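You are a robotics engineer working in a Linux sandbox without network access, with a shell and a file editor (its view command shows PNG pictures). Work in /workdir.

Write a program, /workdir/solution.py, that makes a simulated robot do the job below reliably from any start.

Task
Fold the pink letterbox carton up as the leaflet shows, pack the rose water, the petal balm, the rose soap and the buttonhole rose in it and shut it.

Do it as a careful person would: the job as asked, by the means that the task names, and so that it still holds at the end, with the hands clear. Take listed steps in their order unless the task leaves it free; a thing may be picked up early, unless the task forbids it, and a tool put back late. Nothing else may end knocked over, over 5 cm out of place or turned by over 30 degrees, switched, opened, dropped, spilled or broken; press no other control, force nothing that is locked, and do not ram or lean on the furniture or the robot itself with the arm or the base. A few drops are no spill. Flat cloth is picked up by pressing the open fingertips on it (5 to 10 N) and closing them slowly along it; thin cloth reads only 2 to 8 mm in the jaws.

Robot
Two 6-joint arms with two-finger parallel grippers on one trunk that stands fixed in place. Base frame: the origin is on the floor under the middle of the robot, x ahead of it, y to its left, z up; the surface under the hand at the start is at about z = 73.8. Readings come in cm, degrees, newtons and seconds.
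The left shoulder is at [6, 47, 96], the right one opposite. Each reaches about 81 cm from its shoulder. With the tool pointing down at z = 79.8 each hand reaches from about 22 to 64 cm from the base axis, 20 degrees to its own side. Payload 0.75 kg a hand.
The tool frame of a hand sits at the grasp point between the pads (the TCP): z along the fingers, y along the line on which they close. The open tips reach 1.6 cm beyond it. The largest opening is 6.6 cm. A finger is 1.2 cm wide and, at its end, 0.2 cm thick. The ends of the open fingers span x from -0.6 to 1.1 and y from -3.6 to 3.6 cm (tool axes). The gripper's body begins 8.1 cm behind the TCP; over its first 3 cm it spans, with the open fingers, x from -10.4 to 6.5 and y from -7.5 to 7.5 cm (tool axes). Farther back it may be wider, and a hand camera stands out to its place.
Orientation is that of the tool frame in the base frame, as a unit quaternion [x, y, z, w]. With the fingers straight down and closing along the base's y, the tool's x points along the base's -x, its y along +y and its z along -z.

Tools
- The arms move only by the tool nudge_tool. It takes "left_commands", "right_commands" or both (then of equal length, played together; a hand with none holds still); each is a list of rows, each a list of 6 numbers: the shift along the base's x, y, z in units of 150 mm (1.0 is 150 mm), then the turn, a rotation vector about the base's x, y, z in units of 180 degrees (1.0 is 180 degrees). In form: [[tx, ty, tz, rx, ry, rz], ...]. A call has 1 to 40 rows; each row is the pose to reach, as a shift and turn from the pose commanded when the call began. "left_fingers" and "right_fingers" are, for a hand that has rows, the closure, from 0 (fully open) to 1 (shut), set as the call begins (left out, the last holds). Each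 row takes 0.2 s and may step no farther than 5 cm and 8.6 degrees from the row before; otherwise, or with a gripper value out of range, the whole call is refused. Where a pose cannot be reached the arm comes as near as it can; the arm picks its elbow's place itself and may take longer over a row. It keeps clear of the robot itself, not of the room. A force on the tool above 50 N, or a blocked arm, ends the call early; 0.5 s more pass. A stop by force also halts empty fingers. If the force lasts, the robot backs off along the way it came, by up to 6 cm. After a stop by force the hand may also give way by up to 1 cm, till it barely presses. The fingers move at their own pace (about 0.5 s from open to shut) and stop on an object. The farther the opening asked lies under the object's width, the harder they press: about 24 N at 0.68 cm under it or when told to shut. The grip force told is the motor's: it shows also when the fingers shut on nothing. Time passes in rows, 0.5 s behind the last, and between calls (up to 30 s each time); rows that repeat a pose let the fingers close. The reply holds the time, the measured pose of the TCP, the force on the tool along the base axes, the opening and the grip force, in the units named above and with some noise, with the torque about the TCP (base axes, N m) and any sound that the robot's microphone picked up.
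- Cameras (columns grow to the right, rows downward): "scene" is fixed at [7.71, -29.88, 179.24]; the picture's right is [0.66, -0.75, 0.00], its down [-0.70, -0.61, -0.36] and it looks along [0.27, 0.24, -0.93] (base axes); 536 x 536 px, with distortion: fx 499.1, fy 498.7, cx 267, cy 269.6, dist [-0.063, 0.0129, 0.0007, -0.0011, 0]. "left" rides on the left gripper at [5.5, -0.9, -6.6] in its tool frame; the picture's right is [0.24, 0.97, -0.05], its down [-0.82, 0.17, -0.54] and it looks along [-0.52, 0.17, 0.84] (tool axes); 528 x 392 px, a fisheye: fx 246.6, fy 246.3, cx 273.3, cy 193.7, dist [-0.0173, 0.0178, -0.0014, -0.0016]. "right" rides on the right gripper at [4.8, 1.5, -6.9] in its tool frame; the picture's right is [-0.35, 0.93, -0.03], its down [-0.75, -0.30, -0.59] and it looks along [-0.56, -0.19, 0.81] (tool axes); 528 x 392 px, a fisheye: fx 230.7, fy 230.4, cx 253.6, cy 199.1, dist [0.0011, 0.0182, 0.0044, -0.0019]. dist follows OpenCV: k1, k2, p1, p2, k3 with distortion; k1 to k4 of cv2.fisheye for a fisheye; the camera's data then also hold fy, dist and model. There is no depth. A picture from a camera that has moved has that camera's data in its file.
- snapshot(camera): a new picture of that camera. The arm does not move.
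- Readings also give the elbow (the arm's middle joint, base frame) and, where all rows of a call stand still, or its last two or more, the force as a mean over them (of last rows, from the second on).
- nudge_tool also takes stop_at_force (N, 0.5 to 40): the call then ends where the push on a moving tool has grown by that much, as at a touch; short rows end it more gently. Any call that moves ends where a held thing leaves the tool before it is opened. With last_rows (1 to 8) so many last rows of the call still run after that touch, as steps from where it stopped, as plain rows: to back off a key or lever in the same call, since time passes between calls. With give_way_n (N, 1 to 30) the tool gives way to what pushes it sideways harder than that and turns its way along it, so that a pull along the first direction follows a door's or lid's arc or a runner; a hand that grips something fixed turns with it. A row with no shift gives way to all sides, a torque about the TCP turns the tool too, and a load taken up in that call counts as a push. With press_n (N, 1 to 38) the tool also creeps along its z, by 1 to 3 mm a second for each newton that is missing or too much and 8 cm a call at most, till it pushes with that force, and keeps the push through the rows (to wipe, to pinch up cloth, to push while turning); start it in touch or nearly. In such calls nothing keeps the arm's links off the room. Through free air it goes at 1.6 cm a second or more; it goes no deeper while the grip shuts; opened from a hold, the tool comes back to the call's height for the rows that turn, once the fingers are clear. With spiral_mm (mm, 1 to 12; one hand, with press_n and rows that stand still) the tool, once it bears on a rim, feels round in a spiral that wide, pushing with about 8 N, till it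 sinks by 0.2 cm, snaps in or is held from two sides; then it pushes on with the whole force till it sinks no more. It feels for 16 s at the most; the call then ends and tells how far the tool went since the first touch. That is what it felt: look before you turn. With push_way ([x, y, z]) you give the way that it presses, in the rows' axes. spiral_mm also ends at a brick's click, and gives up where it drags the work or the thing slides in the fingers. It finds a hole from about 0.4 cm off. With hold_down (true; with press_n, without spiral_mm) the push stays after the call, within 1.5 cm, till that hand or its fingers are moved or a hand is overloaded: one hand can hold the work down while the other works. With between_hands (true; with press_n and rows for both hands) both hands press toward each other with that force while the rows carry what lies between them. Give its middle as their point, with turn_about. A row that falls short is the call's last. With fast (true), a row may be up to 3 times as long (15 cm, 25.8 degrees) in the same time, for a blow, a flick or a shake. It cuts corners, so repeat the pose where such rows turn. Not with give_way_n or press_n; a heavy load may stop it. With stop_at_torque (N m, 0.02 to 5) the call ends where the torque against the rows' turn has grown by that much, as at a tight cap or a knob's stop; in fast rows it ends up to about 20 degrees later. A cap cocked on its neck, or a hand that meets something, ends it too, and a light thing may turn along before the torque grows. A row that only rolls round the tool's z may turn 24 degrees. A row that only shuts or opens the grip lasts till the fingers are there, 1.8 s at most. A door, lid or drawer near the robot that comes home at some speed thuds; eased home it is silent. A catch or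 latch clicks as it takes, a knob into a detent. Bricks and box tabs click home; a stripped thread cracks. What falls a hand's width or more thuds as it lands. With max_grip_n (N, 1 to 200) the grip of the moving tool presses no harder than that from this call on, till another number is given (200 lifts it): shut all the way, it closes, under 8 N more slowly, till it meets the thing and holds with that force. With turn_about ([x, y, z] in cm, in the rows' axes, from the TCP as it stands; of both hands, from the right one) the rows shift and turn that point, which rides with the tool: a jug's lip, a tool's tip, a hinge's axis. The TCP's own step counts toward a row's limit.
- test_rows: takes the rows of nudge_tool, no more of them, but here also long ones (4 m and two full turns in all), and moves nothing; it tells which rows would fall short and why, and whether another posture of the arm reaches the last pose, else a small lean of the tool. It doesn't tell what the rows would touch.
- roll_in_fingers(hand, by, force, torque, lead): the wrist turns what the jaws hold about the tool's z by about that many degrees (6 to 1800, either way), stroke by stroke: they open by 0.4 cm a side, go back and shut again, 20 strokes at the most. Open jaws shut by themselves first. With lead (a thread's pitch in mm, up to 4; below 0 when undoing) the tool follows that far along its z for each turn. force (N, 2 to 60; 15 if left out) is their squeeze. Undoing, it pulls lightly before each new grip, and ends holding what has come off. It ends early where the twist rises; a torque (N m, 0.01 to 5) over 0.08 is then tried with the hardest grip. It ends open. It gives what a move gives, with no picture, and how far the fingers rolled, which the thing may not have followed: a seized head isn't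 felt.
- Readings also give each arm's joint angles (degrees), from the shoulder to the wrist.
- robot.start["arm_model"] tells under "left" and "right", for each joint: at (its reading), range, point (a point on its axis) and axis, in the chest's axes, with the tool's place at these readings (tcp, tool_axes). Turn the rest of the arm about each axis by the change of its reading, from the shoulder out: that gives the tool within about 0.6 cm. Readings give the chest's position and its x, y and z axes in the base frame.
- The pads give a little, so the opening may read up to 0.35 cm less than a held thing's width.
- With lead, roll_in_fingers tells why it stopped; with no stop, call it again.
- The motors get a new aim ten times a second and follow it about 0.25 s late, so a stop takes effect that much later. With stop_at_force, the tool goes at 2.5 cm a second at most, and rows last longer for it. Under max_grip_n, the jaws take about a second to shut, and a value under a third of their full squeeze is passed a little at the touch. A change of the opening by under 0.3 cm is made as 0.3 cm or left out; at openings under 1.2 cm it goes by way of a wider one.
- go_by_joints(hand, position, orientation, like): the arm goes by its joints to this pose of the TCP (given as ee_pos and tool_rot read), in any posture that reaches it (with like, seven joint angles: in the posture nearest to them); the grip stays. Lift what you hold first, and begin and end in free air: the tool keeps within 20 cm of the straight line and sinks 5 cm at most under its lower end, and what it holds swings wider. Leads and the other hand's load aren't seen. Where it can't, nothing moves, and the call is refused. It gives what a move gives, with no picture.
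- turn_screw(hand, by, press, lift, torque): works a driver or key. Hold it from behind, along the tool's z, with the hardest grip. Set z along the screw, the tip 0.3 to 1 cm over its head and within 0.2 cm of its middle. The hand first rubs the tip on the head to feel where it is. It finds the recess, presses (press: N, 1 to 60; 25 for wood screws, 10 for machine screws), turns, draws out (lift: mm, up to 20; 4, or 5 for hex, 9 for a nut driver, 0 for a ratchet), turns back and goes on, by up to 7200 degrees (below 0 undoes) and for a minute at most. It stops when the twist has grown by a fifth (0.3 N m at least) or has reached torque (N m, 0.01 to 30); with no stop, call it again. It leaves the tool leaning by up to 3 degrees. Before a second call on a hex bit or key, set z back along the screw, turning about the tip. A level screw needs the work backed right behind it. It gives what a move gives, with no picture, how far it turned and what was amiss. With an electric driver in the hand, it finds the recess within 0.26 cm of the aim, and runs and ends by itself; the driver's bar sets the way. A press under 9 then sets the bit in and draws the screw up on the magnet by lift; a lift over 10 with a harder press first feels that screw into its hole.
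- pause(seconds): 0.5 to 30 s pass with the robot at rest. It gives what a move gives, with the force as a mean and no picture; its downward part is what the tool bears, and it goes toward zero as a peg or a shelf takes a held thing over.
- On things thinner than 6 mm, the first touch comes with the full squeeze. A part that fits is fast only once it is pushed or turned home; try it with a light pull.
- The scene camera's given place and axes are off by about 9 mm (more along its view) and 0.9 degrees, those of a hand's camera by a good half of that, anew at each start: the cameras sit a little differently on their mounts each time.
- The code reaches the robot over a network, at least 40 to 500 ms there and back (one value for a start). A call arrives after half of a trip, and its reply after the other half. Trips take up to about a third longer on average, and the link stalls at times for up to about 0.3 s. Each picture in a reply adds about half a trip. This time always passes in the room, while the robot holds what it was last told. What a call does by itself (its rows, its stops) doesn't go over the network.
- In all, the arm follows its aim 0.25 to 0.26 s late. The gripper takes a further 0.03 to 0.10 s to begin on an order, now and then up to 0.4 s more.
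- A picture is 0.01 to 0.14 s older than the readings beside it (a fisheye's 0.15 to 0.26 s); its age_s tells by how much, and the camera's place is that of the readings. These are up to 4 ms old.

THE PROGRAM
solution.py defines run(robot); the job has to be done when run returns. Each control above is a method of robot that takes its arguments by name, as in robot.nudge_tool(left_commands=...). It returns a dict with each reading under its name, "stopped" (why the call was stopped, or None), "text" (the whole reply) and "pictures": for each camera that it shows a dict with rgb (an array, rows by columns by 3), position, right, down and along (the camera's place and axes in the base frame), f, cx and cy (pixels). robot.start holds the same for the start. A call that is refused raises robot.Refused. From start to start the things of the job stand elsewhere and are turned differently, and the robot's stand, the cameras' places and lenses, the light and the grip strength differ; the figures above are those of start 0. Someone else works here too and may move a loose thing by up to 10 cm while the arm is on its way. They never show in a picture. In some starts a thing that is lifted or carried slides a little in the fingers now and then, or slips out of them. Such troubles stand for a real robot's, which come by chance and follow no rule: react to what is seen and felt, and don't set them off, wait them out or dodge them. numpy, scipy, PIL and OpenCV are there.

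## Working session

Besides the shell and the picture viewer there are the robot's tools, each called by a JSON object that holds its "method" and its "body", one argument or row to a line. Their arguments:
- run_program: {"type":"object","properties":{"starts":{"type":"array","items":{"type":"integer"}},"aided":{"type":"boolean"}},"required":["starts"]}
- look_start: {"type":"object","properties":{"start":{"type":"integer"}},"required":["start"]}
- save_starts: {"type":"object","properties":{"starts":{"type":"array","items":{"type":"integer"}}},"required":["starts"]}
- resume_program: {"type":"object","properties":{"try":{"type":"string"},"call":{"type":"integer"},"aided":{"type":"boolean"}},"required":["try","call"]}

Start 0 reads:
time_s: 0.0
left_ee_pos: [27.55, 9.14, 107.11]
left_tool_rot: [0.001, 1.0, 0.005, -0.002]
left_ft_force: [0.1, -0.1, 0.3]
left_moment: [0.01, 0.01, 0.01]
left_opening: 6.59
left_finger_force: 0.1
left_joint angles: [60.3, 16.2, 0.0, 66.3, 0.0, 98.3, 60.2]
left_elbow: [13.0, 34.82, 123.21]
right_ee_pos: [36.87, -19.71, 103.76]
right_tool_rot: [0.0, 1.0, -0.003, -0.005]
right_ft_force: [0.3, 0.8, 0.3]
right_moment: [0.03, -0.04, -0.01]
right_opening: 6.59
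right_finger_force: 0.2
right_joint angles: [41.4, 10.8, 0.0, 80.4, 0.1, 89.6, 41.3]
right_elbow: [14.59, -39.4, 124.41]
chest position: [0.01, -0.01, 96.02]
chest axes: [[1.0, -0.0002, 0.0], [0.0002, 1.0, 0.0], [0.0, 0.0, 1.0]]
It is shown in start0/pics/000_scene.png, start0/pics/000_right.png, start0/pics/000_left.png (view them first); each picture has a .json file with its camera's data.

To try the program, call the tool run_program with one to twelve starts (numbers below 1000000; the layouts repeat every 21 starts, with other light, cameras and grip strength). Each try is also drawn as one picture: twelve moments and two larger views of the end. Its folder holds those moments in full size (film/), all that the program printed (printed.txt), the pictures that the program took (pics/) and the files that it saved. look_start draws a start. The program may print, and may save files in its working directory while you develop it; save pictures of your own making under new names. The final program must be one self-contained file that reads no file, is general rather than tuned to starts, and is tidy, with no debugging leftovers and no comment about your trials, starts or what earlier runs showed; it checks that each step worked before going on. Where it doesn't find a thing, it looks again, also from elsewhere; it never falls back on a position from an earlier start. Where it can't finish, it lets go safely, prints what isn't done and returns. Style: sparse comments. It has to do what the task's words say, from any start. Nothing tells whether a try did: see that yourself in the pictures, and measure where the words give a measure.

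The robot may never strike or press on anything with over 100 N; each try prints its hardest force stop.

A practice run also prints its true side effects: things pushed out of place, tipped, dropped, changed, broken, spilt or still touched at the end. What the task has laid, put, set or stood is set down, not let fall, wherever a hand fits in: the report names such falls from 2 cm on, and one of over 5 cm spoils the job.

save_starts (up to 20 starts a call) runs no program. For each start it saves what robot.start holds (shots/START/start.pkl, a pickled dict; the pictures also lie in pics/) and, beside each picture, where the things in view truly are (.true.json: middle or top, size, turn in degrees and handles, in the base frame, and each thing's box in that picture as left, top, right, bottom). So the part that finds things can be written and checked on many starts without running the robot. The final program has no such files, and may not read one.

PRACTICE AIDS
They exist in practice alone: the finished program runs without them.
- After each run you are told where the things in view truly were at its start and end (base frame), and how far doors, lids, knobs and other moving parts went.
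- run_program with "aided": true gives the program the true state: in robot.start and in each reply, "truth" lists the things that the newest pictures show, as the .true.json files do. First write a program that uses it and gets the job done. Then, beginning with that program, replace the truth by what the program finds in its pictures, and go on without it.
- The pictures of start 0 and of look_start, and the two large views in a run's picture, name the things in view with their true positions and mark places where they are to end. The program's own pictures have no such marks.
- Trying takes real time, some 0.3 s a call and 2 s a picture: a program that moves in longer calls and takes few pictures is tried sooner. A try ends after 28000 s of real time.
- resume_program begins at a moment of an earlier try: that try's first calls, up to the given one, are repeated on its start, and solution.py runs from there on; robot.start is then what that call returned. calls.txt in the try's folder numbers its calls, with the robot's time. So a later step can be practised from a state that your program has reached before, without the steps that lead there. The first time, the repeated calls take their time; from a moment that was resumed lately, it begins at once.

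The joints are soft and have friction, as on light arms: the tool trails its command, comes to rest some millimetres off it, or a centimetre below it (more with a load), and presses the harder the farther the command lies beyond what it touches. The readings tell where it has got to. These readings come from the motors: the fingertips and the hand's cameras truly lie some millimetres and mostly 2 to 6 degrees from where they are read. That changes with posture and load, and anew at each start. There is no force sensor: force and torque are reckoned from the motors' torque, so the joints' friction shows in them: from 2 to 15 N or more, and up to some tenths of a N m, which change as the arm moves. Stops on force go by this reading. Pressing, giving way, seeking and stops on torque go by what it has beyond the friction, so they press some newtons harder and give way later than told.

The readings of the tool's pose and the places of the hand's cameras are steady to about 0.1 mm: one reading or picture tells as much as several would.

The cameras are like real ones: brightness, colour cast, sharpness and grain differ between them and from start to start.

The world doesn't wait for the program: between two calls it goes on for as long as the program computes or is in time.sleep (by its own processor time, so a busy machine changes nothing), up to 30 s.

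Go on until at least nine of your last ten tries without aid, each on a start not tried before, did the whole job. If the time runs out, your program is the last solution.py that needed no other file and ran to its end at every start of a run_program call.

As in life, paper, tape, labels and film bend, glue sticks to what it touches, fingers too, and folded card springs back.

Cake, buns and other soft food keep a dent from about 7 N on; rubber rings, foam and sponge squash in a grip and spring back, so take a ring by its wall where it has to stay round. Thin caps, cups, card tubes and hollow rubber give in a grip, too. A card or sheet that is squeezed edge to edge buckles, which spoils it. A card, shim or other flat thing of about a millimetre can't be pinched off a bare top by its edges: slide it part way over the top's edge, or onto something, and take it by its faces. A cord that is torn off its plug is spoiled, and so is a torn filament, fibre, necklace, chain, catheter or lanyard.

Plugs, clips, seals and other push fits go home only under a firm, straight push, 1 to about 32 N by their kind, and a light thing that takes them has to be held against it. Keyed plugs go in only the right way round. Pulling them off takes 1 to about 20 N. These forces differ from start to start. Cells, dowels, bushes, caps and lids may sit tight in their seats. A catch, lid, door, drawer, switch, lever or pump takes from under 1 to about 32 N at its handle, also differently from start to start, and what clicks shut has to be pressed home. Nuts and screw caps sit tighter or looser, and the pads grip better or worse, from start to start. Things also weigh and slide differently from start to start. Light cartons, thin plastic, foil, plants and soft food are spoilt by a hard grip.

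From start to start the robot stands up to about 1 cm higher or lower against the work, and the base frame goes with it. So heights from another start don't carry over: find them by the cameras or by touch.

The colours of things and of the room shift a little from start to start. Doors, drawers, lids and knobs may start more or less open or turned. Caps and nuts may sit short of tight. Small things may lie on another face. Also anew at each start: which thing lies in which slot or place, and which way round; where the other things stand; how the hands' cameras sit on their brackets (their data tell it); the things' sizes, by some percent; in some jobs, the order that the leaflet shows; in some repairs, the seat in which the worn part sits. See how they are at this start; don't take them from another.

```bash
cd /workdir && ls -laR . | head -50 && cat start0/pics/*.json && nproc && free -g && python3 -c "import cv2, scipy, numpy; print(cv2.__version__, scipy.__version__, numpy.__version__)"; pip list 2>/dev/null
```

```text
.:
total 16
drwxr-xr-x  4 agent agent 4096 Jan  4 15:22 .
drwxr-xr-x 22 root  root  4096 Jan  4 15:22 ..
drwxr-xr-x  2 agent agent 4096 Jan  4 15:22 pics
drwxr-xr-x  3 agent agent 4096 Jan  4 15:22 start0

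./pics:
total 8
drwxr-xr-x 2 agent agent 4096 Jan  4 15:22 .
drwxr-xr-x 4 agent agent 4096 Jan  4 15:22 ..

./start0:
total 12
drwxr-xr-x 3 agent agent 4096 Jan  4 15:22 .
drwxr-xr-x 4 agent agent 4096 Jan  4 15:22 ..
drwxr-xr-x 2 agent agent 4096 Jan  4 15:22 pics

./start0/pics:
total 1056
drwxr-xr-x 2 agent agent   4096 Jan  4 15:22 .
drwxr-xr-x 3 agent agent   4096 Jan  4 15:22 ..
-rw-r--r-- 1 agent agent    269 Jan  1  1970 000_left.json
-rw-r--r-- 1 agent agent 292337 Jan  1  1970 000_left.png
-rw-r--r-- 1 agent agent    273 Jan  1  1970 000_right.json
-rw-r--r-- 1 agent agent 300293 Jan  1  1970 000_right.png
-rw-r--r-- 1 agent agent    273 Jan  1  1970 000_scene.json
-rw-r--r-- 1 agent agent 460073 Jan  1  1970 000_scene.png
{"position": [22.04, 8.14, 113.76], "right": [-0.2385, 0.969, 0.0654], "down": [0.8251, 0.1666, 0.54], "along": [0.5124, 0.1827, -0.8391], "f": 246.6, "cx": 273.3, "cy": 193.7, "fy": 246.3, "dist": [-0.0173, 0.0178, -0.0014, -0.0016], "model": "fisheye", "age_s": 0.22}{"position": [32.11, -18.28, 110.75], "right": [0.3544, 0.9349, 0.0187], "down": [0.7542, -0.2975, 0.5853], "along": [0.5528, -0.1934, -0.8105], "f": 230.7, "cx": 253.6, "cy": 199.1, "fy": 230.4, "dist": [0.0011, 0.0182, 0.0044, -0.0019], "model": "fisheye", "age_s": 0.22}{"position": [7.71, -29.88, 179.24], "right": [0.6573, -0.7536, 0.0], "down": [-0.7018, -0.6121, -0.3643], "along": [0.2746, 0.2395, -0.9313], "f": 499.1, "cx": 267.0, "cy": 269.6, "fy": 498.7, "dist": [-0.063, 0.0129, 0.0007, -0.0011, 0], "model": "radial", "age_s": 0.04}2
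               total        used        free      shared  buff/cache   available
Mem:               3           0           3           0           0           3
Swap:              0           0           0
4.12.0 1.16.1 2.3.5
```

View /workdir/start0/pics/000_scene.png

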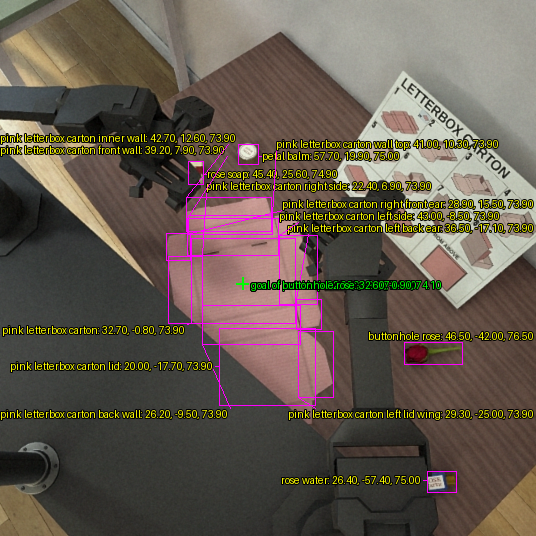

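View /workdir/start0/pics/000_right.png

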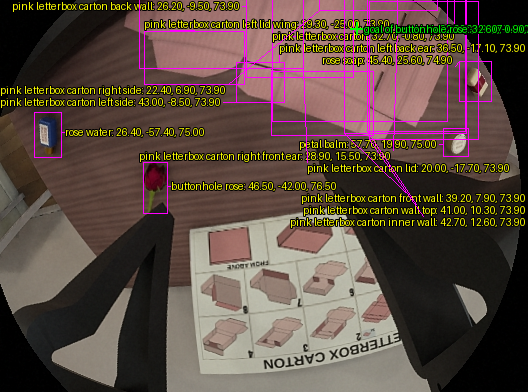

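View /workdir/start0/pics/000_left.png

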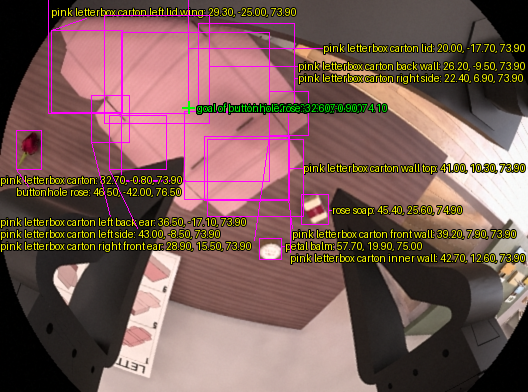

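{"method": "save_starts", "body": {
  "starts": [0,1,2,3,4,5,6,7,8,9,10,11]
}}

```text
shots/0: start.pkl, pics/000_scene.true.json, pics/000_right.true.json, pics/000_left.true.json
shots/1: start.pkl, pics/000_scene.true.json, pics/000_right.true.json, pics/000_left.true.json
shots/2: start.pkl, pics/000_scene.true.json, pics/000_right.true.json, pics/000_left.true.json
shots/3: start.pkl, pics/000_scene.true.json, pics/000_right.true.json, pics/000_left.true.json
shots/4: start.pkl, pics/000_scene.true.json, pics/000_right.true.json, pics/000_left.true.json
shots/5: start.pkl, pics/000_scene.true.json, pics/000_right.true.json, pics/000_left.true.json
shots/6: start.pkl, pics/000_scene.true.json, pics/000_right.true.json, pics/000_left.true.json
shots/7: start.pkl, pics/000_scene.true.json, pics/000_right.true.json, pics/000_left.true.json
shots/8: start.pkl, pics/000_scene.true.json, pics/000_right.true.json, pics/000_left.true.json
shots/9: start.pkl, pics/000_scene.true.json, pics/000_right.true.json, pics/000_left.true.json
shots/10: start.pkl, pics/000_scene.true.json, pics/000_right.true.json, pics/000_left.true.json
shots/11: start.pkl, pics/000_scene.true.json, pics/000_right.true.json, pics/000_left.true.json
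```

{"method": "save_starts", "body": {
  "starts": [12,13,14,15,16,17,18,19,20]
}}

```text
shots/12: start.pkl, pics/000_scene.true.json, pics/000_right.true.json, pics/000_left.true.json
shots/13: start.pkl, pics/000_scene.true.json, pics/000_right.true.json, pics/000_left.true.json
shots/14: start.pkl, pics/000_scene.true.json, pics/000_right.true.json, pics/000_left.true.json
shots/15: start.pkl, pics/000_scene.true.json, pics/000_right.true.json, pics/000_left.true.json
shots/16: start.pkl, pics/000_scene.true.json, pics/000_right.true.json, pics/000_left.true.json
shots/17: start.pkl, pics/000_scene.true.json, pics/000_right.true.json, pics/000_left.true.json
shots/18: start.pkl, pics/000_scene.true.json, pics/000_right.true.json, pics/000_left.true.json
shots/19: start.pkl, pics/000_scene.true.json, pics/000_right.true.json, pics/000_left.true.json
shots/20: start.pkl, pics/000_scene.true.json, pics/000_right.true.json, pics/000_left.true.json
```

```bash
cd /workdir && ls shots/0 shots/0/pics && python3 -c "
import json,pickle
d=json.load(open('shots/0/pics/000_scene.true.json'))
print(json.dumps(d)[:9000])
s=pickle.load(open('shots/0/start.pkl','rb'))
for k,v in s.items():
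    if k!='pictures': print(k,v)
for k,v in s['pictures'].items(): print(k,{a:b for a,b in v.items() if a!='rgb'})
"
```

```text
shots/0:
pics
start.pkl

shots/0/pics:
000_left.json
000_left.png
000_left.true.json
000_right.json
000_right.png
000_right.true.json
000_scene.json
000_scene.png
000_scene.true.json
{"time_s": 0.0, "things": [{"name": "pink letterbox carton", "centre": [32.7, -0.8, 73.9], "size": [20.3, 16.3, 0.3], "yaw": 143.0, "tilt": 0, "foot_top_z": [73.8, 74.1], "box": [191, 238, 295, 323]}, {"name": "rose water", "centre": [26.4, -57.4, 75.0], "size": [7.5, 3.3, 2.4], "yaw": -42.0, "tilt": 0, "foot_top_z": [73.8, 76.2], "box": [427, 471, 456, 492]}, {"name": "pink letterbox carton inside", "top": [32.6, -0.9, 74.1], "size": [17.6, 12.6], "yaw": 143.0}, {"name": "petal balm", "centre": [57.7, 19.9, 75.0], "size": [4.7, 4.7, 2.3], "yaw": 92.0, "tilt": 0, "foot_top_z": [73.8, 76.1], "box": [238, 144, 258, 164]}, {"name": "rose soap", "centre": [45.4, 25.6, 74.9], "size": [5.4, 3.5, 2.1], "yaw": -136.0, "tilt": 0, "foot_top_z": [73.8, 75.9], "box": [188, 161, 203, 184]}, {"name": "buttonhole rose", "centre": [46.5, -42.0, 76.5], "size": [4.0, 11.8, 4.2], "yaw": -131.0, "tilt": 22, "foot_top_z": [72.4, 80.7], "box": [404, 342, 462, 364]}, {"name": "pink letterbox carton left back ear", "centre": [36.5, -17.1, 73.9], "handles": [[34.3, -18.3, 73.9]], "moves": "turns", "axis": [-0.8, 0.6, 0.0], "pivot": [38.3, -14.8, 73.9], "now": 0.0, "shut_open": [90.0, 0.0], "box": [296, 299, 321, 329]}, {"name": "pink letterbox carton left lid wing", "centre": [29.3, -25.0, 73.9], "handles": [[29.8, -27.0, 73.9]], "moves": "turns", "axis": [-0.6, -0.8, 0.0], "pivot": [27.8, -23.5, 73.9], "now": 0.0, "shut_open": [90.0, 0.0], "box": [298, 331, 333, 397]}, {"name": "pink letterbox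 carton left side", "centre": [43.0, -8.5, 73.9], "moves": "turns", "axis": [-0.6, -0.8, 0.0], "pivot": [40.8, -6.9, 73.9], "now": 0.0, "shut_open": [90.0, 0.0], "box": [279, 235, 317, 304]}, {"name": "pink letterbox carton back wall", "centre": [26.2, -9.5, 73.9], "moves": "turns", "axis": [-0.8, 0.6, 0.0], "pivot": [27.8, -7.3, 73.9], "now": -0.0, "shut_open": [90.0, 0.0], "box": [202, 305, 300, 344]}, {"name": "pink letterbox carton right side", "centre": [22.4, 6.9, 73.9], "moves": "turns", "axis": [0.6, 0.8, 0.0], "pivot": [24.6, 5.3, 73.9], "now": 0.0, "shut_open": [90.0, 0.0], "box": [168, 256, 202, 323]}, {"name": "pink letterbox carton right front ear", "centre": [28.9, 15.5, 73.9], "handles": [[30.6, 17.0, 73.9]], "moves": "turns", "axis": [0.8, -0.6, 0.0], "pivot": [27.1, 13.2, 73.9], "now": -0.0, "shut_open": [90.0, 0.0], "box": [166, 233, 190, 260]}, {"name": "pink letterbox carton lid", "centre": [20.0, -17.7, 73.9], "moves": "turns", "axis": [-0.8, 0.6, 0.0], "pivot": [24.6, -11.6, 73.9], "now": -0.0, "shut_open": [90.0, 0.0], "box": [219, 328, 315, 405]}, {"name": "pink letterbox carton front wall", "centre": [39.2, 7.9, 73.9], "moves": "turns", "axis": [0.8, -0.6, 0.0], "pivot": [37.6, 5.7, 73.9], "now": -0.0, "shut_open": [90.0, 0.0], "box": [187, 218, 278, 255]}, {"name": "pink letterbox carton wall top", "centre": [41.0, 10.3, 73.9], "moves": "turns", "axis": [0.8, -0.6, 0.0], "pivot": [40.8, 10.0, 73.9], "now": -0.0, "shut_open": [90.0, 0.0], "box": [188, 215, 272, 234]}, {"name": "pink letterbox carton inner wall", "centre": [42.7, 12.6, 73.9], "handles": [[43.8, 14.1, 73.9]], "moves": "turns", "axis": [0.8, -0.6, 0.0], "pivot": [41.2, 10.5, 73.9], "now": -0.0, "shut_open": [90.0, 0.0], "box": [186, 197, 271, 231]}]}
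stopped None
text time_s: 0.0
left_ee_pos: [27.55, 9.14, 107.11]
left_tool_rot: [0.001, 1.0, 0.005, -0.002]
left_ft_force: [0.1, -0.1, 0.3]
left_moment: [0.01, 0.01, 0.01]
left_opening: 6.59
left_finger_force: 0.1
left_joint angles: [60.3, 16.2, 0.0, 66.3, 0.0, 98.3, 60.2]
left_elbow: [13.0, 34.82, 123.21]
right_ee_pos: [36.87, -19.71, 103.76]
right_tool_rot: [0.0, 1.0, -0.003, -0.005]
right_ft_force: [0.3, 0.8, 0.3]
right_moment: [0.03, -0.04, -0.01]
right_opening: 6.59
right_finger_force: 0.2
right_joint angles: [41.4, 10.8, 0.0, 80.4, 0.1, 89.6, 41.3]
right_elbow: [14.59, -39.4, 124.41]
chest position: [0.01, -0.01, 96.02]
chest axes: [[1.0, -0.0002, 0.0], [0.0002, 1.0, 0.0], [0.0, 0.0, 1.0]]
time_s 0.0
left_ee_pos [27.55, 9.14, 107.11]
left_tool_rot [0.001, 1.0, 0.005, -0.002]
left_ft_force [0.1, -0.1, 0.3]
left_moment [0.01, 0.01, 0.01]
left_opening 6.59
left_finger_force 0.1
left_joint angles [60.3, 16.2, 0.0, 66.3, 0.0, 98.3, 60.2]
left_elbow [13.0, 34.82, 123.21]
right_ee_pos [36.87, -19.71, 103.76]
right_tool_rot [0.0, 1.0, -0.003, -0.005]
right_ft_force [0.3, 0.8, 0.3]
right_moment [0.03, -0.04, -0.01]
right_opening 6.59
right_finger_force 0.2
right_joint angles [41.4, 10.8, 0.0, 80.4, 0.1, 89.6, 41.3]
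right_elbow [14.59, -39.4, 124.41]
chest position [0.01, -0.01, 96.02]
chest axes [[1.0, -0.0002, 0.0], [0.0002, 1.0, 0.0], [0.0, 0.0, 1.0]]
arm_model {'left': {'at': [60.35, 16.18, 0.01, 66.31, 0.01, 98.25, 60.22], 'range': [[-175.0, 175.0], [-104.0, 70.0], [0.0, 0.0], [2.0, 178.0], [-175.0, 175.0], [-105.0, 126.0], [-175.0, 175.0]], 'point': [[6.0, 47.0, -4.81], [6.0, 47.0, 0.0], [6.0, 47.0, 0.0], [12.96, 34.76, 27.15], [22.77, 17.53, 29.77], [27.68, 8.92, 31.07], [27.61, 9.03, 20.6]], 'axis': [[0.0, 0.0, -1.0], [0.8691, 0.4947, 0.0], [0.0, 0.0, 0.0], [0.8691, 0.4947, 0.0], [-0.4905, 0.8616, -0.1307], [0.8691, 0.4947, -0.0002], [0.0066, -0.0112, 0.9999]], 'slides': [False, False, False, False, False, False, False], 'tcp': [27.56, 9.14, 11.1], 'tool_axes': [[-1.0, 0.0015, 0.0058], [0.0015, 0.9999, 0.0112], [-0.0058, 0.0112, -0.9999]]}, 'right': {'at': [41.43, 10.8, 0.0, 80.38, 0.1, 89.56, 41.34], 'range': [[-175.0, 175.0], [-104.0, 70.0], [0.0, 0.0], [2.0, 178.0], [-175.0, 175.0], [-105.0, 126.0], [-175.0, 175.0]], 'point': [[6.0, -47.0, -4.8], [6.0, -47.0, 0.0], [6.0, -47.0, 0.0], [14.6, -39.41, 28.35], [29.59, -26.18, 27.94], [37.09, -19.56, 27.74], [36.97, -19.64, 17.26]], 'axis': [[0.0, 0.0, 1.0], [-0.6618, 0.7497, 0.0], [0.0, 0.0, 0.0], [-0.6618, 0.7497, 0.0], [0.7496, 0.6616, -0.0205], [-0.6617, 0.7497, 0.0017], [-0.0108, -0.0072, -0.9999]], 'slides': [False, False, False, False, False, False, False], 'tcp': [36.88, -19.7, 7.76], 'tool_axes': [[-1.0, -0.0008, 0.01], [-0.0009, 1.0, -0.0072], [-0.01, -0.0072, -0.9999]]}}
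scene {'position': array([  7.71, -29.88, 179.24]), 'right': array([ 0.6573, -0.7536,  0.    ]), 'down': array([-0.7018, -0.6121, -0.3643]), 'along': array([ 0.2746,  0.2395, -0.9313]), 'f': 499.1, 'cx': 267.0, 'cy': 269.6, 'fy': 498.7, 'dist': array([-0.063 ,  0.0129,  0.0007, -0.0011,  0.    ]), 'model': 'radial', 'age_s': 0.04}
right {'position': array([ 32.11, -18.28, 110.75]), 'right': array([0.3544, 0.9349, 0.0187]), 'down': array([ 0.7542, -0.2975,  0.5853]), 'along': array([ 0.5528, -0.1934, -0.8105]), 'f': 230.7, 'cx': 253.6, 'cy': 199.1, 'fy': 230.4, 'dist': array([ 0.0011,  0.0182,  0.0044, -0.0019]), 'model': 'fisheye', 'age_s': 0.22}
left {'position': array([ 22.04,   8.14, 113.76]), 'right': array([-0.2385,  0.969 ,  0.0654]), 'down': array([0.8251, 0.1666, 0.54  ]), 'along': array([ 0.5124,  0.1827, -0.8391]), 'f': 246.6, 'cx': 273.3, 'cy': 193.7, 'fy': 246.3, 'dist': array([-0.0173,  0.0178, -0.0014, -0.0016]), 'model': 'fisheye', 'age_s': 0.22}
```

```bash
cd /workdir && mkdir -p v && python3 -c "
import json,pickle,numpy as np,cv2
from PIL import Image
ims=[]
for i in range(21):
    s=pickle.load(open(f'shots/{i}/start.pkl','rb'))
    ims.append(s['pictures']['scene']['rgb'])
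    print(i,s['pictures']['scene']['rgb'].shape,s['pictures']['scene']['position'],s['pictures']['scene']['f'], s['left_ee_pos'],s['right_ee_pos'])
    T={}
    for c in ['scene','left','right']:
        for t in json.load(open(f'shots/{i}/pics/000_{c}.true.json'))['things']: T[t['name']]=t
    for n,t in T.items():
        if 'size' in t: print('    ',n,t.get('centre',t.get('top')),t['size'],t['yaw'],t.get('tilt'),t.get('foot_top_z'))
Image.fromarray(cv2.resize(ims[0],None,fx=2,fy=2,interpolation=cv2.INTER_CUBIC)).save('v/s0.png')
for k in range(0,18,6):
    Image.fromarray(np.vstack([np.hstack(ims[k+1:k+4]),np.hstack(ims[k+4:k+7])])).save(f'v/m{k}.png')
"
```

```text
0 (536, 536, 3) [  7.71 -29.88 179.24] 499.1 [27.55, 9.14, 107.11] [36.87, -19.71, 103.76]
     pink letterbox carton [32.7, -0.8, 73.9] [20.3, 16.3, 0.3] 143.0 0 [73.8, 74.1]
     rose water [26.4, -57.4, 75.0] [7.5, 3.3, 2.4] -42.0 0 [73.8, 76.2]
     pink letterbox carton inside [32.6, -0.9, 74.1] [17.6, 12.6] 143.0 None None
     petal balm [57.7, 19.9, 75.0] [4.7, 4.7, 2.3] 92.0 0 [73.8, 76.1]
     rose soap [45.4, 25.6, 74.9] [5.4, 3.5, 2.1] -136.0 0 [73.8, 75.9]
     buttonhole rose [46.5, -42.0, 76.5] [4.0, 11.8, 4.2] -131.0 22 [72.4, 80.7]
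1 (536, 536, 3) [ 11.85   1.25 182.01] 415.0 [36.87, 40.55, 101.12] [28.62, 4.36, 94.9]
     pink letterbox carton [42.7, 27.4, 74.7] [20.3, 16.3, 0.3] 154.0 0 [74.6, 74.9]
     rose water [31.5, 52.7, 75.8] [7.6, 3.4, 2.4] 176.0 0 [74.6, 77.0]
     pink letterbox carton inside [42.6, 27.3, 74.9] [17.6, 12.6] 154.0 None None
     petal balm [36.4, -21.4, 75.9] [5.3, 5.3, 2.6] 84.0 0 [74.6, 77.1]
     rose soap [39.7, 62.1, 75.7] [5.2, 3.3, 2.3] -145.0 0 [74.6, 76.9]
     buttonhole rose [59.8, -15.8, 76.8] [3.9, 11.2, 4.4] -38.0 77 [73.7, 80.0]
2 (536, 536, 3) [  3.04  -5.73 174.13] 455.7 [26.84, 11.02, 107.39] [32.4, -14.32, 105.79]
     pink letterbox carton [42.8, 0.6, 74.7] [20.3, 16.3, 0.3] 142.0 0 [74.6, 74.9]
     rose water [31.5, 31.8, 75.8] [7.2, 3.2, 2.5] -146.0 0 [74.6, 77.1]
     pink letterbox carton inside [42.7, 0.5, 74.9] [17.6, 12.6] 142.0 None None
     petal balm [44.8, 26.7, 75.7] [4.8, 4.8, 2.4] 89.0 0 [74.6, 76.9]
     rose soap [26.9, -43.3, 75.6] [5.3, 3.4, 2.2] 26.0 0 [74.6, 76.7]
     buttonhole rose [43.1, -35.9, 77.1] [3.9, 11.4, 3.9] -128.0 22 [73.3, 81.0]
3 (536, 536, 3) [ 25.72  97.55 210.44] 718.8 [28.8, -2.55, 94.84] [37.24, -41.21, 101.95]
     pink letterbox carton [36.4, -15.2, 73.6] [20.3, 16.3, 0.3] 149.0 0 [73.5, 73.8]
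     rose water [44.1, 21.2, 74.7] [6.8, 3.0, 2.4] -162.0 0 [73.5, 75.9]
     pink letterbox carton inside [36.4, -15.4, 73.8] [17.6, 12.6] 149.0 None None
     petal balm [32.8, 20.6, 74.7] [5.0, 5.0, 2.4] -156.0 0 [73.5, 75.9]
     rose soap [23.6, -54.5, 74.6] [6.0, 3.8, 2.2] -84.0 0 [73.5, 75.7]
     buttonhole rose [48.1, -55.6, 76.1] [4.1, 11.9, 4.0] -109.0 21 [72.1, 80.1]
4 (536, 536, 3) [  0.89 -29.28 212.21] 658.7 [41.52, 22.54, 98.6] [27.1, -10.36, 106.98]
     pink letterbox carton [46.2, 5.0, 75.1] [20.3, 16.3, 0.3] 179.0 0 [74.9, 75.2]
     rose water [35.2, 42.7, 76.1] [7.5, 3.3, 2.4] -135.0 0 [74.9, 77.3]
     pink letterbox carton inside [46.2, 4.9, 75.2] [17.6, 12.6] 179.0 None None
     petal balm [41.8, 27.6, 76.1] [4.7, 4.7, 2.3] -15.0 0 [74.9, 77.2]
     rose soap [38.8, -44.6, 76.0] [5.7, 3.7, 2.3] -132.0 0 [74.9, 77.2]
     buttonhole rose [50.9, -31.4, 77.5] [4.2, 12.1, 4.0] -83.0 21 [73.6, 81.5]
5 (536, 536, 3) [ 18.5    0.6  182.68] 438.1 [38.13, 34.8, 102.43] [35.17, -3.7, 96.3]
     pink letterbox carton [46.7, 16.4, 75.1] [20.3, 16.3, 0.3] -176.0 0 [74.9, 75.2]
     rose water [43.8, 45.6, 76.3] [7.0, 3.1, 2.7] -16.0 0 [74.9, 77.7]
     pink letterbox carton inside [46.7, 16.2, 75.2] [17.6, 12.6] -176.0 None None
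     petal balm [42.4, -26.8, 76.2] [5.1, 5.1, 2.6] 101.0 0 [74.9, 77.5]
     rose soap [34.4, 42.5, 76.1] [5.5, 3.6, 2.3] -104.0 0 [75.0, 77.3]
     buttonhole rose [68.0, -11.1, 77.6] [3.9, 11.4, 4.0] -90.0 22 [73.6, 81.6]
6 (536, 536, 3) [ -0.67  -0.31 181.51] 593.3 [35.2, 3.42, 96.1] [36.1, -31.33, 99.93]
     pink letterbox carton [43.1, -16.2, 75.0] [20.3, 16.3, 0.3] -5.0 0 [74.8, 75.1]
     rose water [67.7, 18.5, 76.1] [7.6, 3.4, 2.6] 51.0 0 [74.8, 77.4]
     pink letterbox carton inside [43.1, -16.0, 75.1] [17.6, 12.6] -5.0 None None
     petal balm [27.4, -35.7, 76.1] [4.8, 4.8, 2.5] -78.0 0 [74.8, 77.4]
     rose soap [33.7, 18.3, 75.9] [6.0, 3.8, 2.1] -154.0 0 [74.8, 76.9]
     buttonhole rose [40.9, -50.9, 77.4] [3.9, 11.4, 3.9] -90.0 22 [73.5, 81.3]
7 (536, 536, 3) [ 14.55 -29.28 184.71] 465.9 [34.93, 5.6, 101.36] [31.37, -31.96, 103.98]
     pink letterbox carton [40.9, -14.8, 74.7] [20.3, 16.3, 0.3] -11.0 0 [74.5, 74.8]
     rose water [56.4, 27.9, 75.8] [7.7, 3.4, 2.6] 93.0 0 [74.5, 77.1]
     pink letterbox carton inside [40.9, -14.6, 74.8] [17.6, 12.6] -11.0 None None
     petal balm [33.7, 30.3, 75.8] [4.8, 4.8, 2.5] 159.0 0 [74.5, 77.1]
     rose soap [31.5, -52.2, 75.7] [5.6, 3.6, 2.3] -176.0 0 [74.5, 76.8]
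     buttonhole rose [54.8, -52.4, 77.1] [3.8, 10.9, 3.9] -68.0 22 [73.2, 80.9]
8 (536, 536, 3) [  9.99   4.84 179.6 ] 420.4 [28.82, 3.04, 103.7] [37.54, -31.98, 101.01]
     pink letterbox carton [44.7, -16.4, 75.0] [20.3, 16.3, 0.3] 42.0 0 [74.8, 75.1]
     rose water [30.3, -37.9, 76.1] [7.5, 3.3, 2.6] -108.0 0 [74.8, 77.4]
     pink letterbox carton inside [44.6, -16.2, 75.1] [17.6, 12.6] 42.0 None None
     petal balm [71.2, 18.6, 76.1] [4.7, 4.7, 2.6] -24.0 0 [74.8, 77.4]
     rose soap [54.5, 38.4, 76.0] [5.7, 3.7, 2.4] 159.0 0 [74.8, 77.2]
     buttonhole rose [41.5, -48.6, 77.4] [3.6, 10.6, 4.0] -125.0 24 [73.5, 81.3]
9 (536, 536, 3) [  7.45   6.3  177.11] 549.5 [33.84, 10.44, 99.85] [39.9, -20.73, 100.38]
     pink letterbox carton [42.8, -3.1, 74.4] [20.3, 16.3, 0.3] 163.0 0 [74.2, 74.5]
     rose water [53.7, 34.4, 75.5] [6.9, 3.1, 2.6] -56.0 0 [74.2, 76.8]
     pink letterbox carton inside [42.7, -3.2, 74.5] [17.6, 12.6] 163.0 None None
     petal balm [45.5, -41.1, 75.3] [4.8, 4.8, 2.2] 11.0 0 [74.2, 76.4]
     rose soap [30.5, 31.4, 75.3] [5.4, 3.4, 2.1] 170.0 0 [74.2, 76.3]
     buttonhole rose [58.3, -35.6, 77.0] [4.3, 12.4, 4.3] -98.0 22 [72.8, 81.2]
10 (536, 536, 3) [ 16.02  13.4  171.1 ] 494.8 [27.74, 8.72, 107.18] [42.92, -29.1, 103.62]
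     pink letterbox carton [43.3, -1.1, 74.7] [20.3, 16.3, 0.3] 153.0 0 [74.6, 74.9]
     rose water [41.2, 27.4, 76.0] [7.2, 3.2, 2.8] 32.0 0 [74.6, 77.4]
     pink letterbox carton inside [43.3, -1.2, 74.9] [17.6, 12.6] 153.0 None None
     petal balm [29.0, -39.1, 75.7] [4.9, 4.9, 2.3] 140.0 0 [74.6, 76.9]
     rose soap [62.8, 21.4, 75.7] [5.9, 3.8, 2.3] 11.0 0 [74.6, 76.9]
     buttonhole rose [50.7, -40.7, 77.4] [3.9, 11.3, 4.3] -74.0 24 [73.2, 81.6]
11 (536, 536, 3) [ 26.37  77.98 137.64] 499.6 [31.16, 16.96, 105.55] [37.48, -18.45, 96.76]
     pink letterbox carton [48.3, 3.3, 73.9] [20.3, 16.3, 0.3] 172.0 0 [73.8, 74.1]
     rose water [35.0, -34.6, 75.2] [6.8, 3.0, 2.8] -162.0 0 [73.8, 76.6]
     pink letterbox carton inside [48.3, 3.2, 74.1] [17.6, 12.6] 172.0 None None
     petal balm [73.7, 35.0, 75.1] [5.3, 5.3, 2.5] -141.0 0 [73.8, 76.3]
     rose soap [44.8, 36.8, 75.0] [5.3, 3.4, 2.4] 4.0 0 [73.8, 76.2]
     buttonhole rose [56.3, -36.1, 75.4] [3.7, 10.7, 4.4] 105.0 131 [72.3, 78.6]
12 (536, 536, 3) [ 19.22   1.35 182.03] 487.6 [37.59, 18.4, 98.18] [33.26, -12.31, 103.86]
     pink letterbox carton [41.9, 7.8, 74.6] [20.3, 16.3, 0.3] 175.0 0 [74.4, 74.7]
     rose water [33.0, -41.8, 75.7] [6.8, 3.0, 2.5] -172.0 0 [74.4, 76.9]
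     pink letterbox carton inside [41.9, 7.7, 74.7] [17.6, 12.6] 175.0 None None
     petal balm [43.8, 39.6, 75.6] [4.8, 4.8, 2.4] 111.0 0 [74.4, 76.8]
     rose soap [33.0, 40.1, 75.6] [6.1, 3.9, 2.2] -65.0 0 [74.4, 76.7]
     buttonhole rose [54.4, -24.3, 76.6] [3.8, 11.2, 4.4] -95.0 78 [73.5, 79.8]
13 (536, 536, 3) [  6.36 -15.38 178.06] 458.6 [27.3, 9.95, 107.44] [32.92, -12.99, 105.01]
     pink letterbox carton [41.9, 3.8, 74.9] [20.3, 16.3, 0.3] -169.0 0 [74.8, 75.1]
     rose water [43.1, -36.2, 76.2] [7.0, 3.1, 2.8] -99.0 0 [74.8, 77.6]
     pink letterbox carton inside [41.9, 3.6, 75.1] [17.6, 12.6] -169.0 None None
     petal balm [59.1, 27.6, 76.1] [5.1, 5.1, 2.6] 41.0 0 [74.8, 77.4]
     rose soap [26.5, 28.4, 75.8] [5.2, 3.3, 2.0] -141.0 0 [74.8, 76.8]
     buttonhole rose [57.6, -31.2, 77.6] [4.1, 11.8, 4.3] -117.0 23 [73.4, 81.8]
14 (536, 536, 3) [ 22.67  -3.26 181.87] 433.8 [34.28, 8.96, 104.03] [31.37, -16.49, 106.19]
     pink letterbox carton [42.5, 0.4, 74.3] [20.3, 16.3, 0.3] -178.0 0 [74.2, 74.5]
     rose water [43.6, 39.8, 75.5] [7.7, 3.4, 2.7] 146.0 0 [74.2, 76.9]
     pink letterbox carton inside [42.5, 0.3, 74.5] [17.6, 12.6] -178.0 None None
     petal balm [62.7, 25.8, 75.4] [5.1, 5.1, 2.4] -16.0 0 [74.2, 76.6]
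     rose soap [39.6, -45.1, 75.3] [6.0, 3.9, 2.1] 66.0 0 [74.2, 76.3]
     buttonhole rose [39.2, -37.1, 76.2] [4.0, 11.8, 4.5] 78.0 105 [73.4, 78.9]
15 (536, 536, 3) [ -0.79 -22.46 209.9 ] 650.0 [40.15, 19.14, 97.1] [31.81, -15.66, 105.46]
     pink letterbox carton [41.9, -0.3, 73.9] [20.3, 16.3, 0.3] -159.0 0 [73.7, 74.0]
     rose water [38.0, 29.8, 75.0] [7.3, 3.3, 2.6] -14.0 0 [73.7, 76.3]
     pink letterbox carton inside [41.9, -0.4, 74.0] [17.6, 12.6] -159.0 None None
     petal balm [35.1, 39.8, 75.0] [5.0, 5.0, 2.6] 62.0 0 [73.7, 76.3]
     rose soap [61.5, -33.2, 74.9] [5.3, 3.4, 2.3] 167.0 0 [73.7, 76.0]
     buttonhole rose [48.0, -44.7, 76.7] [4.2, 12.2, 4.5] -100.0 23 [72.2, 81.1]
16 (536, 536, 3) [ 24.77 -31.72 179.96] 467.8 [38.89, 15.35, 97.87] [36.36, -20.66, 101.13]
     pink letterbox carton [42.0, 2.1, 73.4] [20.3, 16.3, 0.3] 180.0 0 [73.3, 73.6]
     rose water [38.4, -44.6, 74.7] [6.8, 3.0, 2.7] -83.0 0 [73.3, 76.0]
     pink letterbox carton inside [42.0, 2.0, 73.6] [17.6, 12.6] 180.0 None None
     petal balm [34.3, 27.0, 74.5] [4.8, 4.8, 2.3] 179.0 0 [73.3, 75.6]
     rose soap [64.8, 32.3, 74.4] [5.4, 3.5, 2.3] -94.0 0 [73.3, 75.5]
     buttonhole rose [55.3, -29.5, 76.2] [4.1, 11.9, 4.4] -62.0 23 [71.8, 80.5]
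17 (536, 536, 3) [ 20.4    5.13 186.95] 483.3 [33.48, 11.76, 104.71] [36.16, -21.06, 105.23]
     pink letterbox carton [41.4, -0.9, 75.0] [20.3, 16.3, 0.3] 161.0 0 [74.9, 75.2]
     rose water [65.5, 27.5, 76.1] [6.8, 3.0, 2.4] -113.0 0 [74.9, 77.3]
     pink letterbox carton inside [41.3, -1.0, 75.2] [17.6, 12.6] 161.0 None None
     petal balm [44.8, 22.6, 76.1] [4.8, 4.8, 2.4] -112.0 0 [74.9, 77.2]
     rose soap [29.9, -48.7, 76.0] [5.6, 3.6, 2.2] -95.0 0 [74.9, 77.1]
     buttonhole rose [54.7, -30.8, 77.7] [4.0, 11.7, 4.4] -64.0 24 [73.4, 82.0]
18 (536, 536, 3) [ -3.11  78.51 226.81] 697.6 [32.57, 14.04, 105.83] [33.25, -12.26, 105.05]
     pink letterbox carton [43.1, 5.2, 73.4] [20.3, 16.3, 0.3] 168.0 0 [73.2, 73.5]
     rose water [54.3, 25.4, 74.4] [6.7, 3.0, 2.5] -127.0 0 [73.2, 75.7]
     pink letterbox carton inside [43.1, 5.0, 73.5] [17.6, 12.6] 168.0 None None
     petal balm [46.7, 34.1, 74.5] [4.7, 4.7, 2.6] -74.0 0 [73.2, 75.8]
     rose soap [41.2, -40.8, 74.4] [5.8, 3.7, 2.3] 105.0 0 [73.2, 75.5]
     buttonhole rose [53.7, -44.0, 75.4] [3.7, 10.8, 4.3] -76.0 78 [72.3, 78.4]
19 (536, 536, 3) [ 10.52  -2.7  209.12] 683.9 [33.13, 12.5, 103.04] [32.98, -12.73, 103.03]
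     pink letterbox carton [43.4, 4.3, 75.0] [20.3, 16.3, 0.3] -179.0 0 [74.9, 75.2]
     rose water [39.2, 34.5, 76.1] [7.5, 3.3, 2.4] -153.0 0 [74.9, 77.3]
     pink letterbox carton inside [43.4, 4.2, 75.2] [17.6, 12.6] -179.0 None None
     petal balm [51.4, 27.3, 76.2] [4.7, 4.7, 2.6] 138.0 0 [74.9, 77.5]
     rose soap [37.3, -31.0, 76.1] [5.6, 3.6, 2.4] -1.0 0 [74.9, 77.3]
     buttonhole rose [49.1, -33.3, 77.6] [4.0, 11.7, 4.1] -67.0 22 [73.5, 81.6]
20 (536, 536, 3) [  2.2   -1.74 217.75] 578.2 [32.29, 14.6, 101.49] [32.61, -13.84, 103.59]
     pink letterbox carton [47.3, 12.8, 74.9] [20.3, 16.3, 0.3] 165.0 0 [74.7, 75.0]
     rose water [49.1, -46.4, 76.0] [7.0, 3.1, 2.5] -88.0 0 [74.7, 77.2]
     pink letterbox carton inside [47.3, 12.7, 75.0] [17.6, 12.6] 165.0 None None
     petal balm [41.4, 43.8, 76.0] [5.4, 5.4, 2.5] 107.0 0 [74.7, 77.2]
     rose soap [33.9, 29.5, 75.9] [5.6, 3.6, 2.4] 63.0 0 [74.7, 77.1]
     buttonhole rose [57.3, -35.6, 76.6] [3.8, 11.1, 4.3] 78.0 105 [74.0, 79.2]
```

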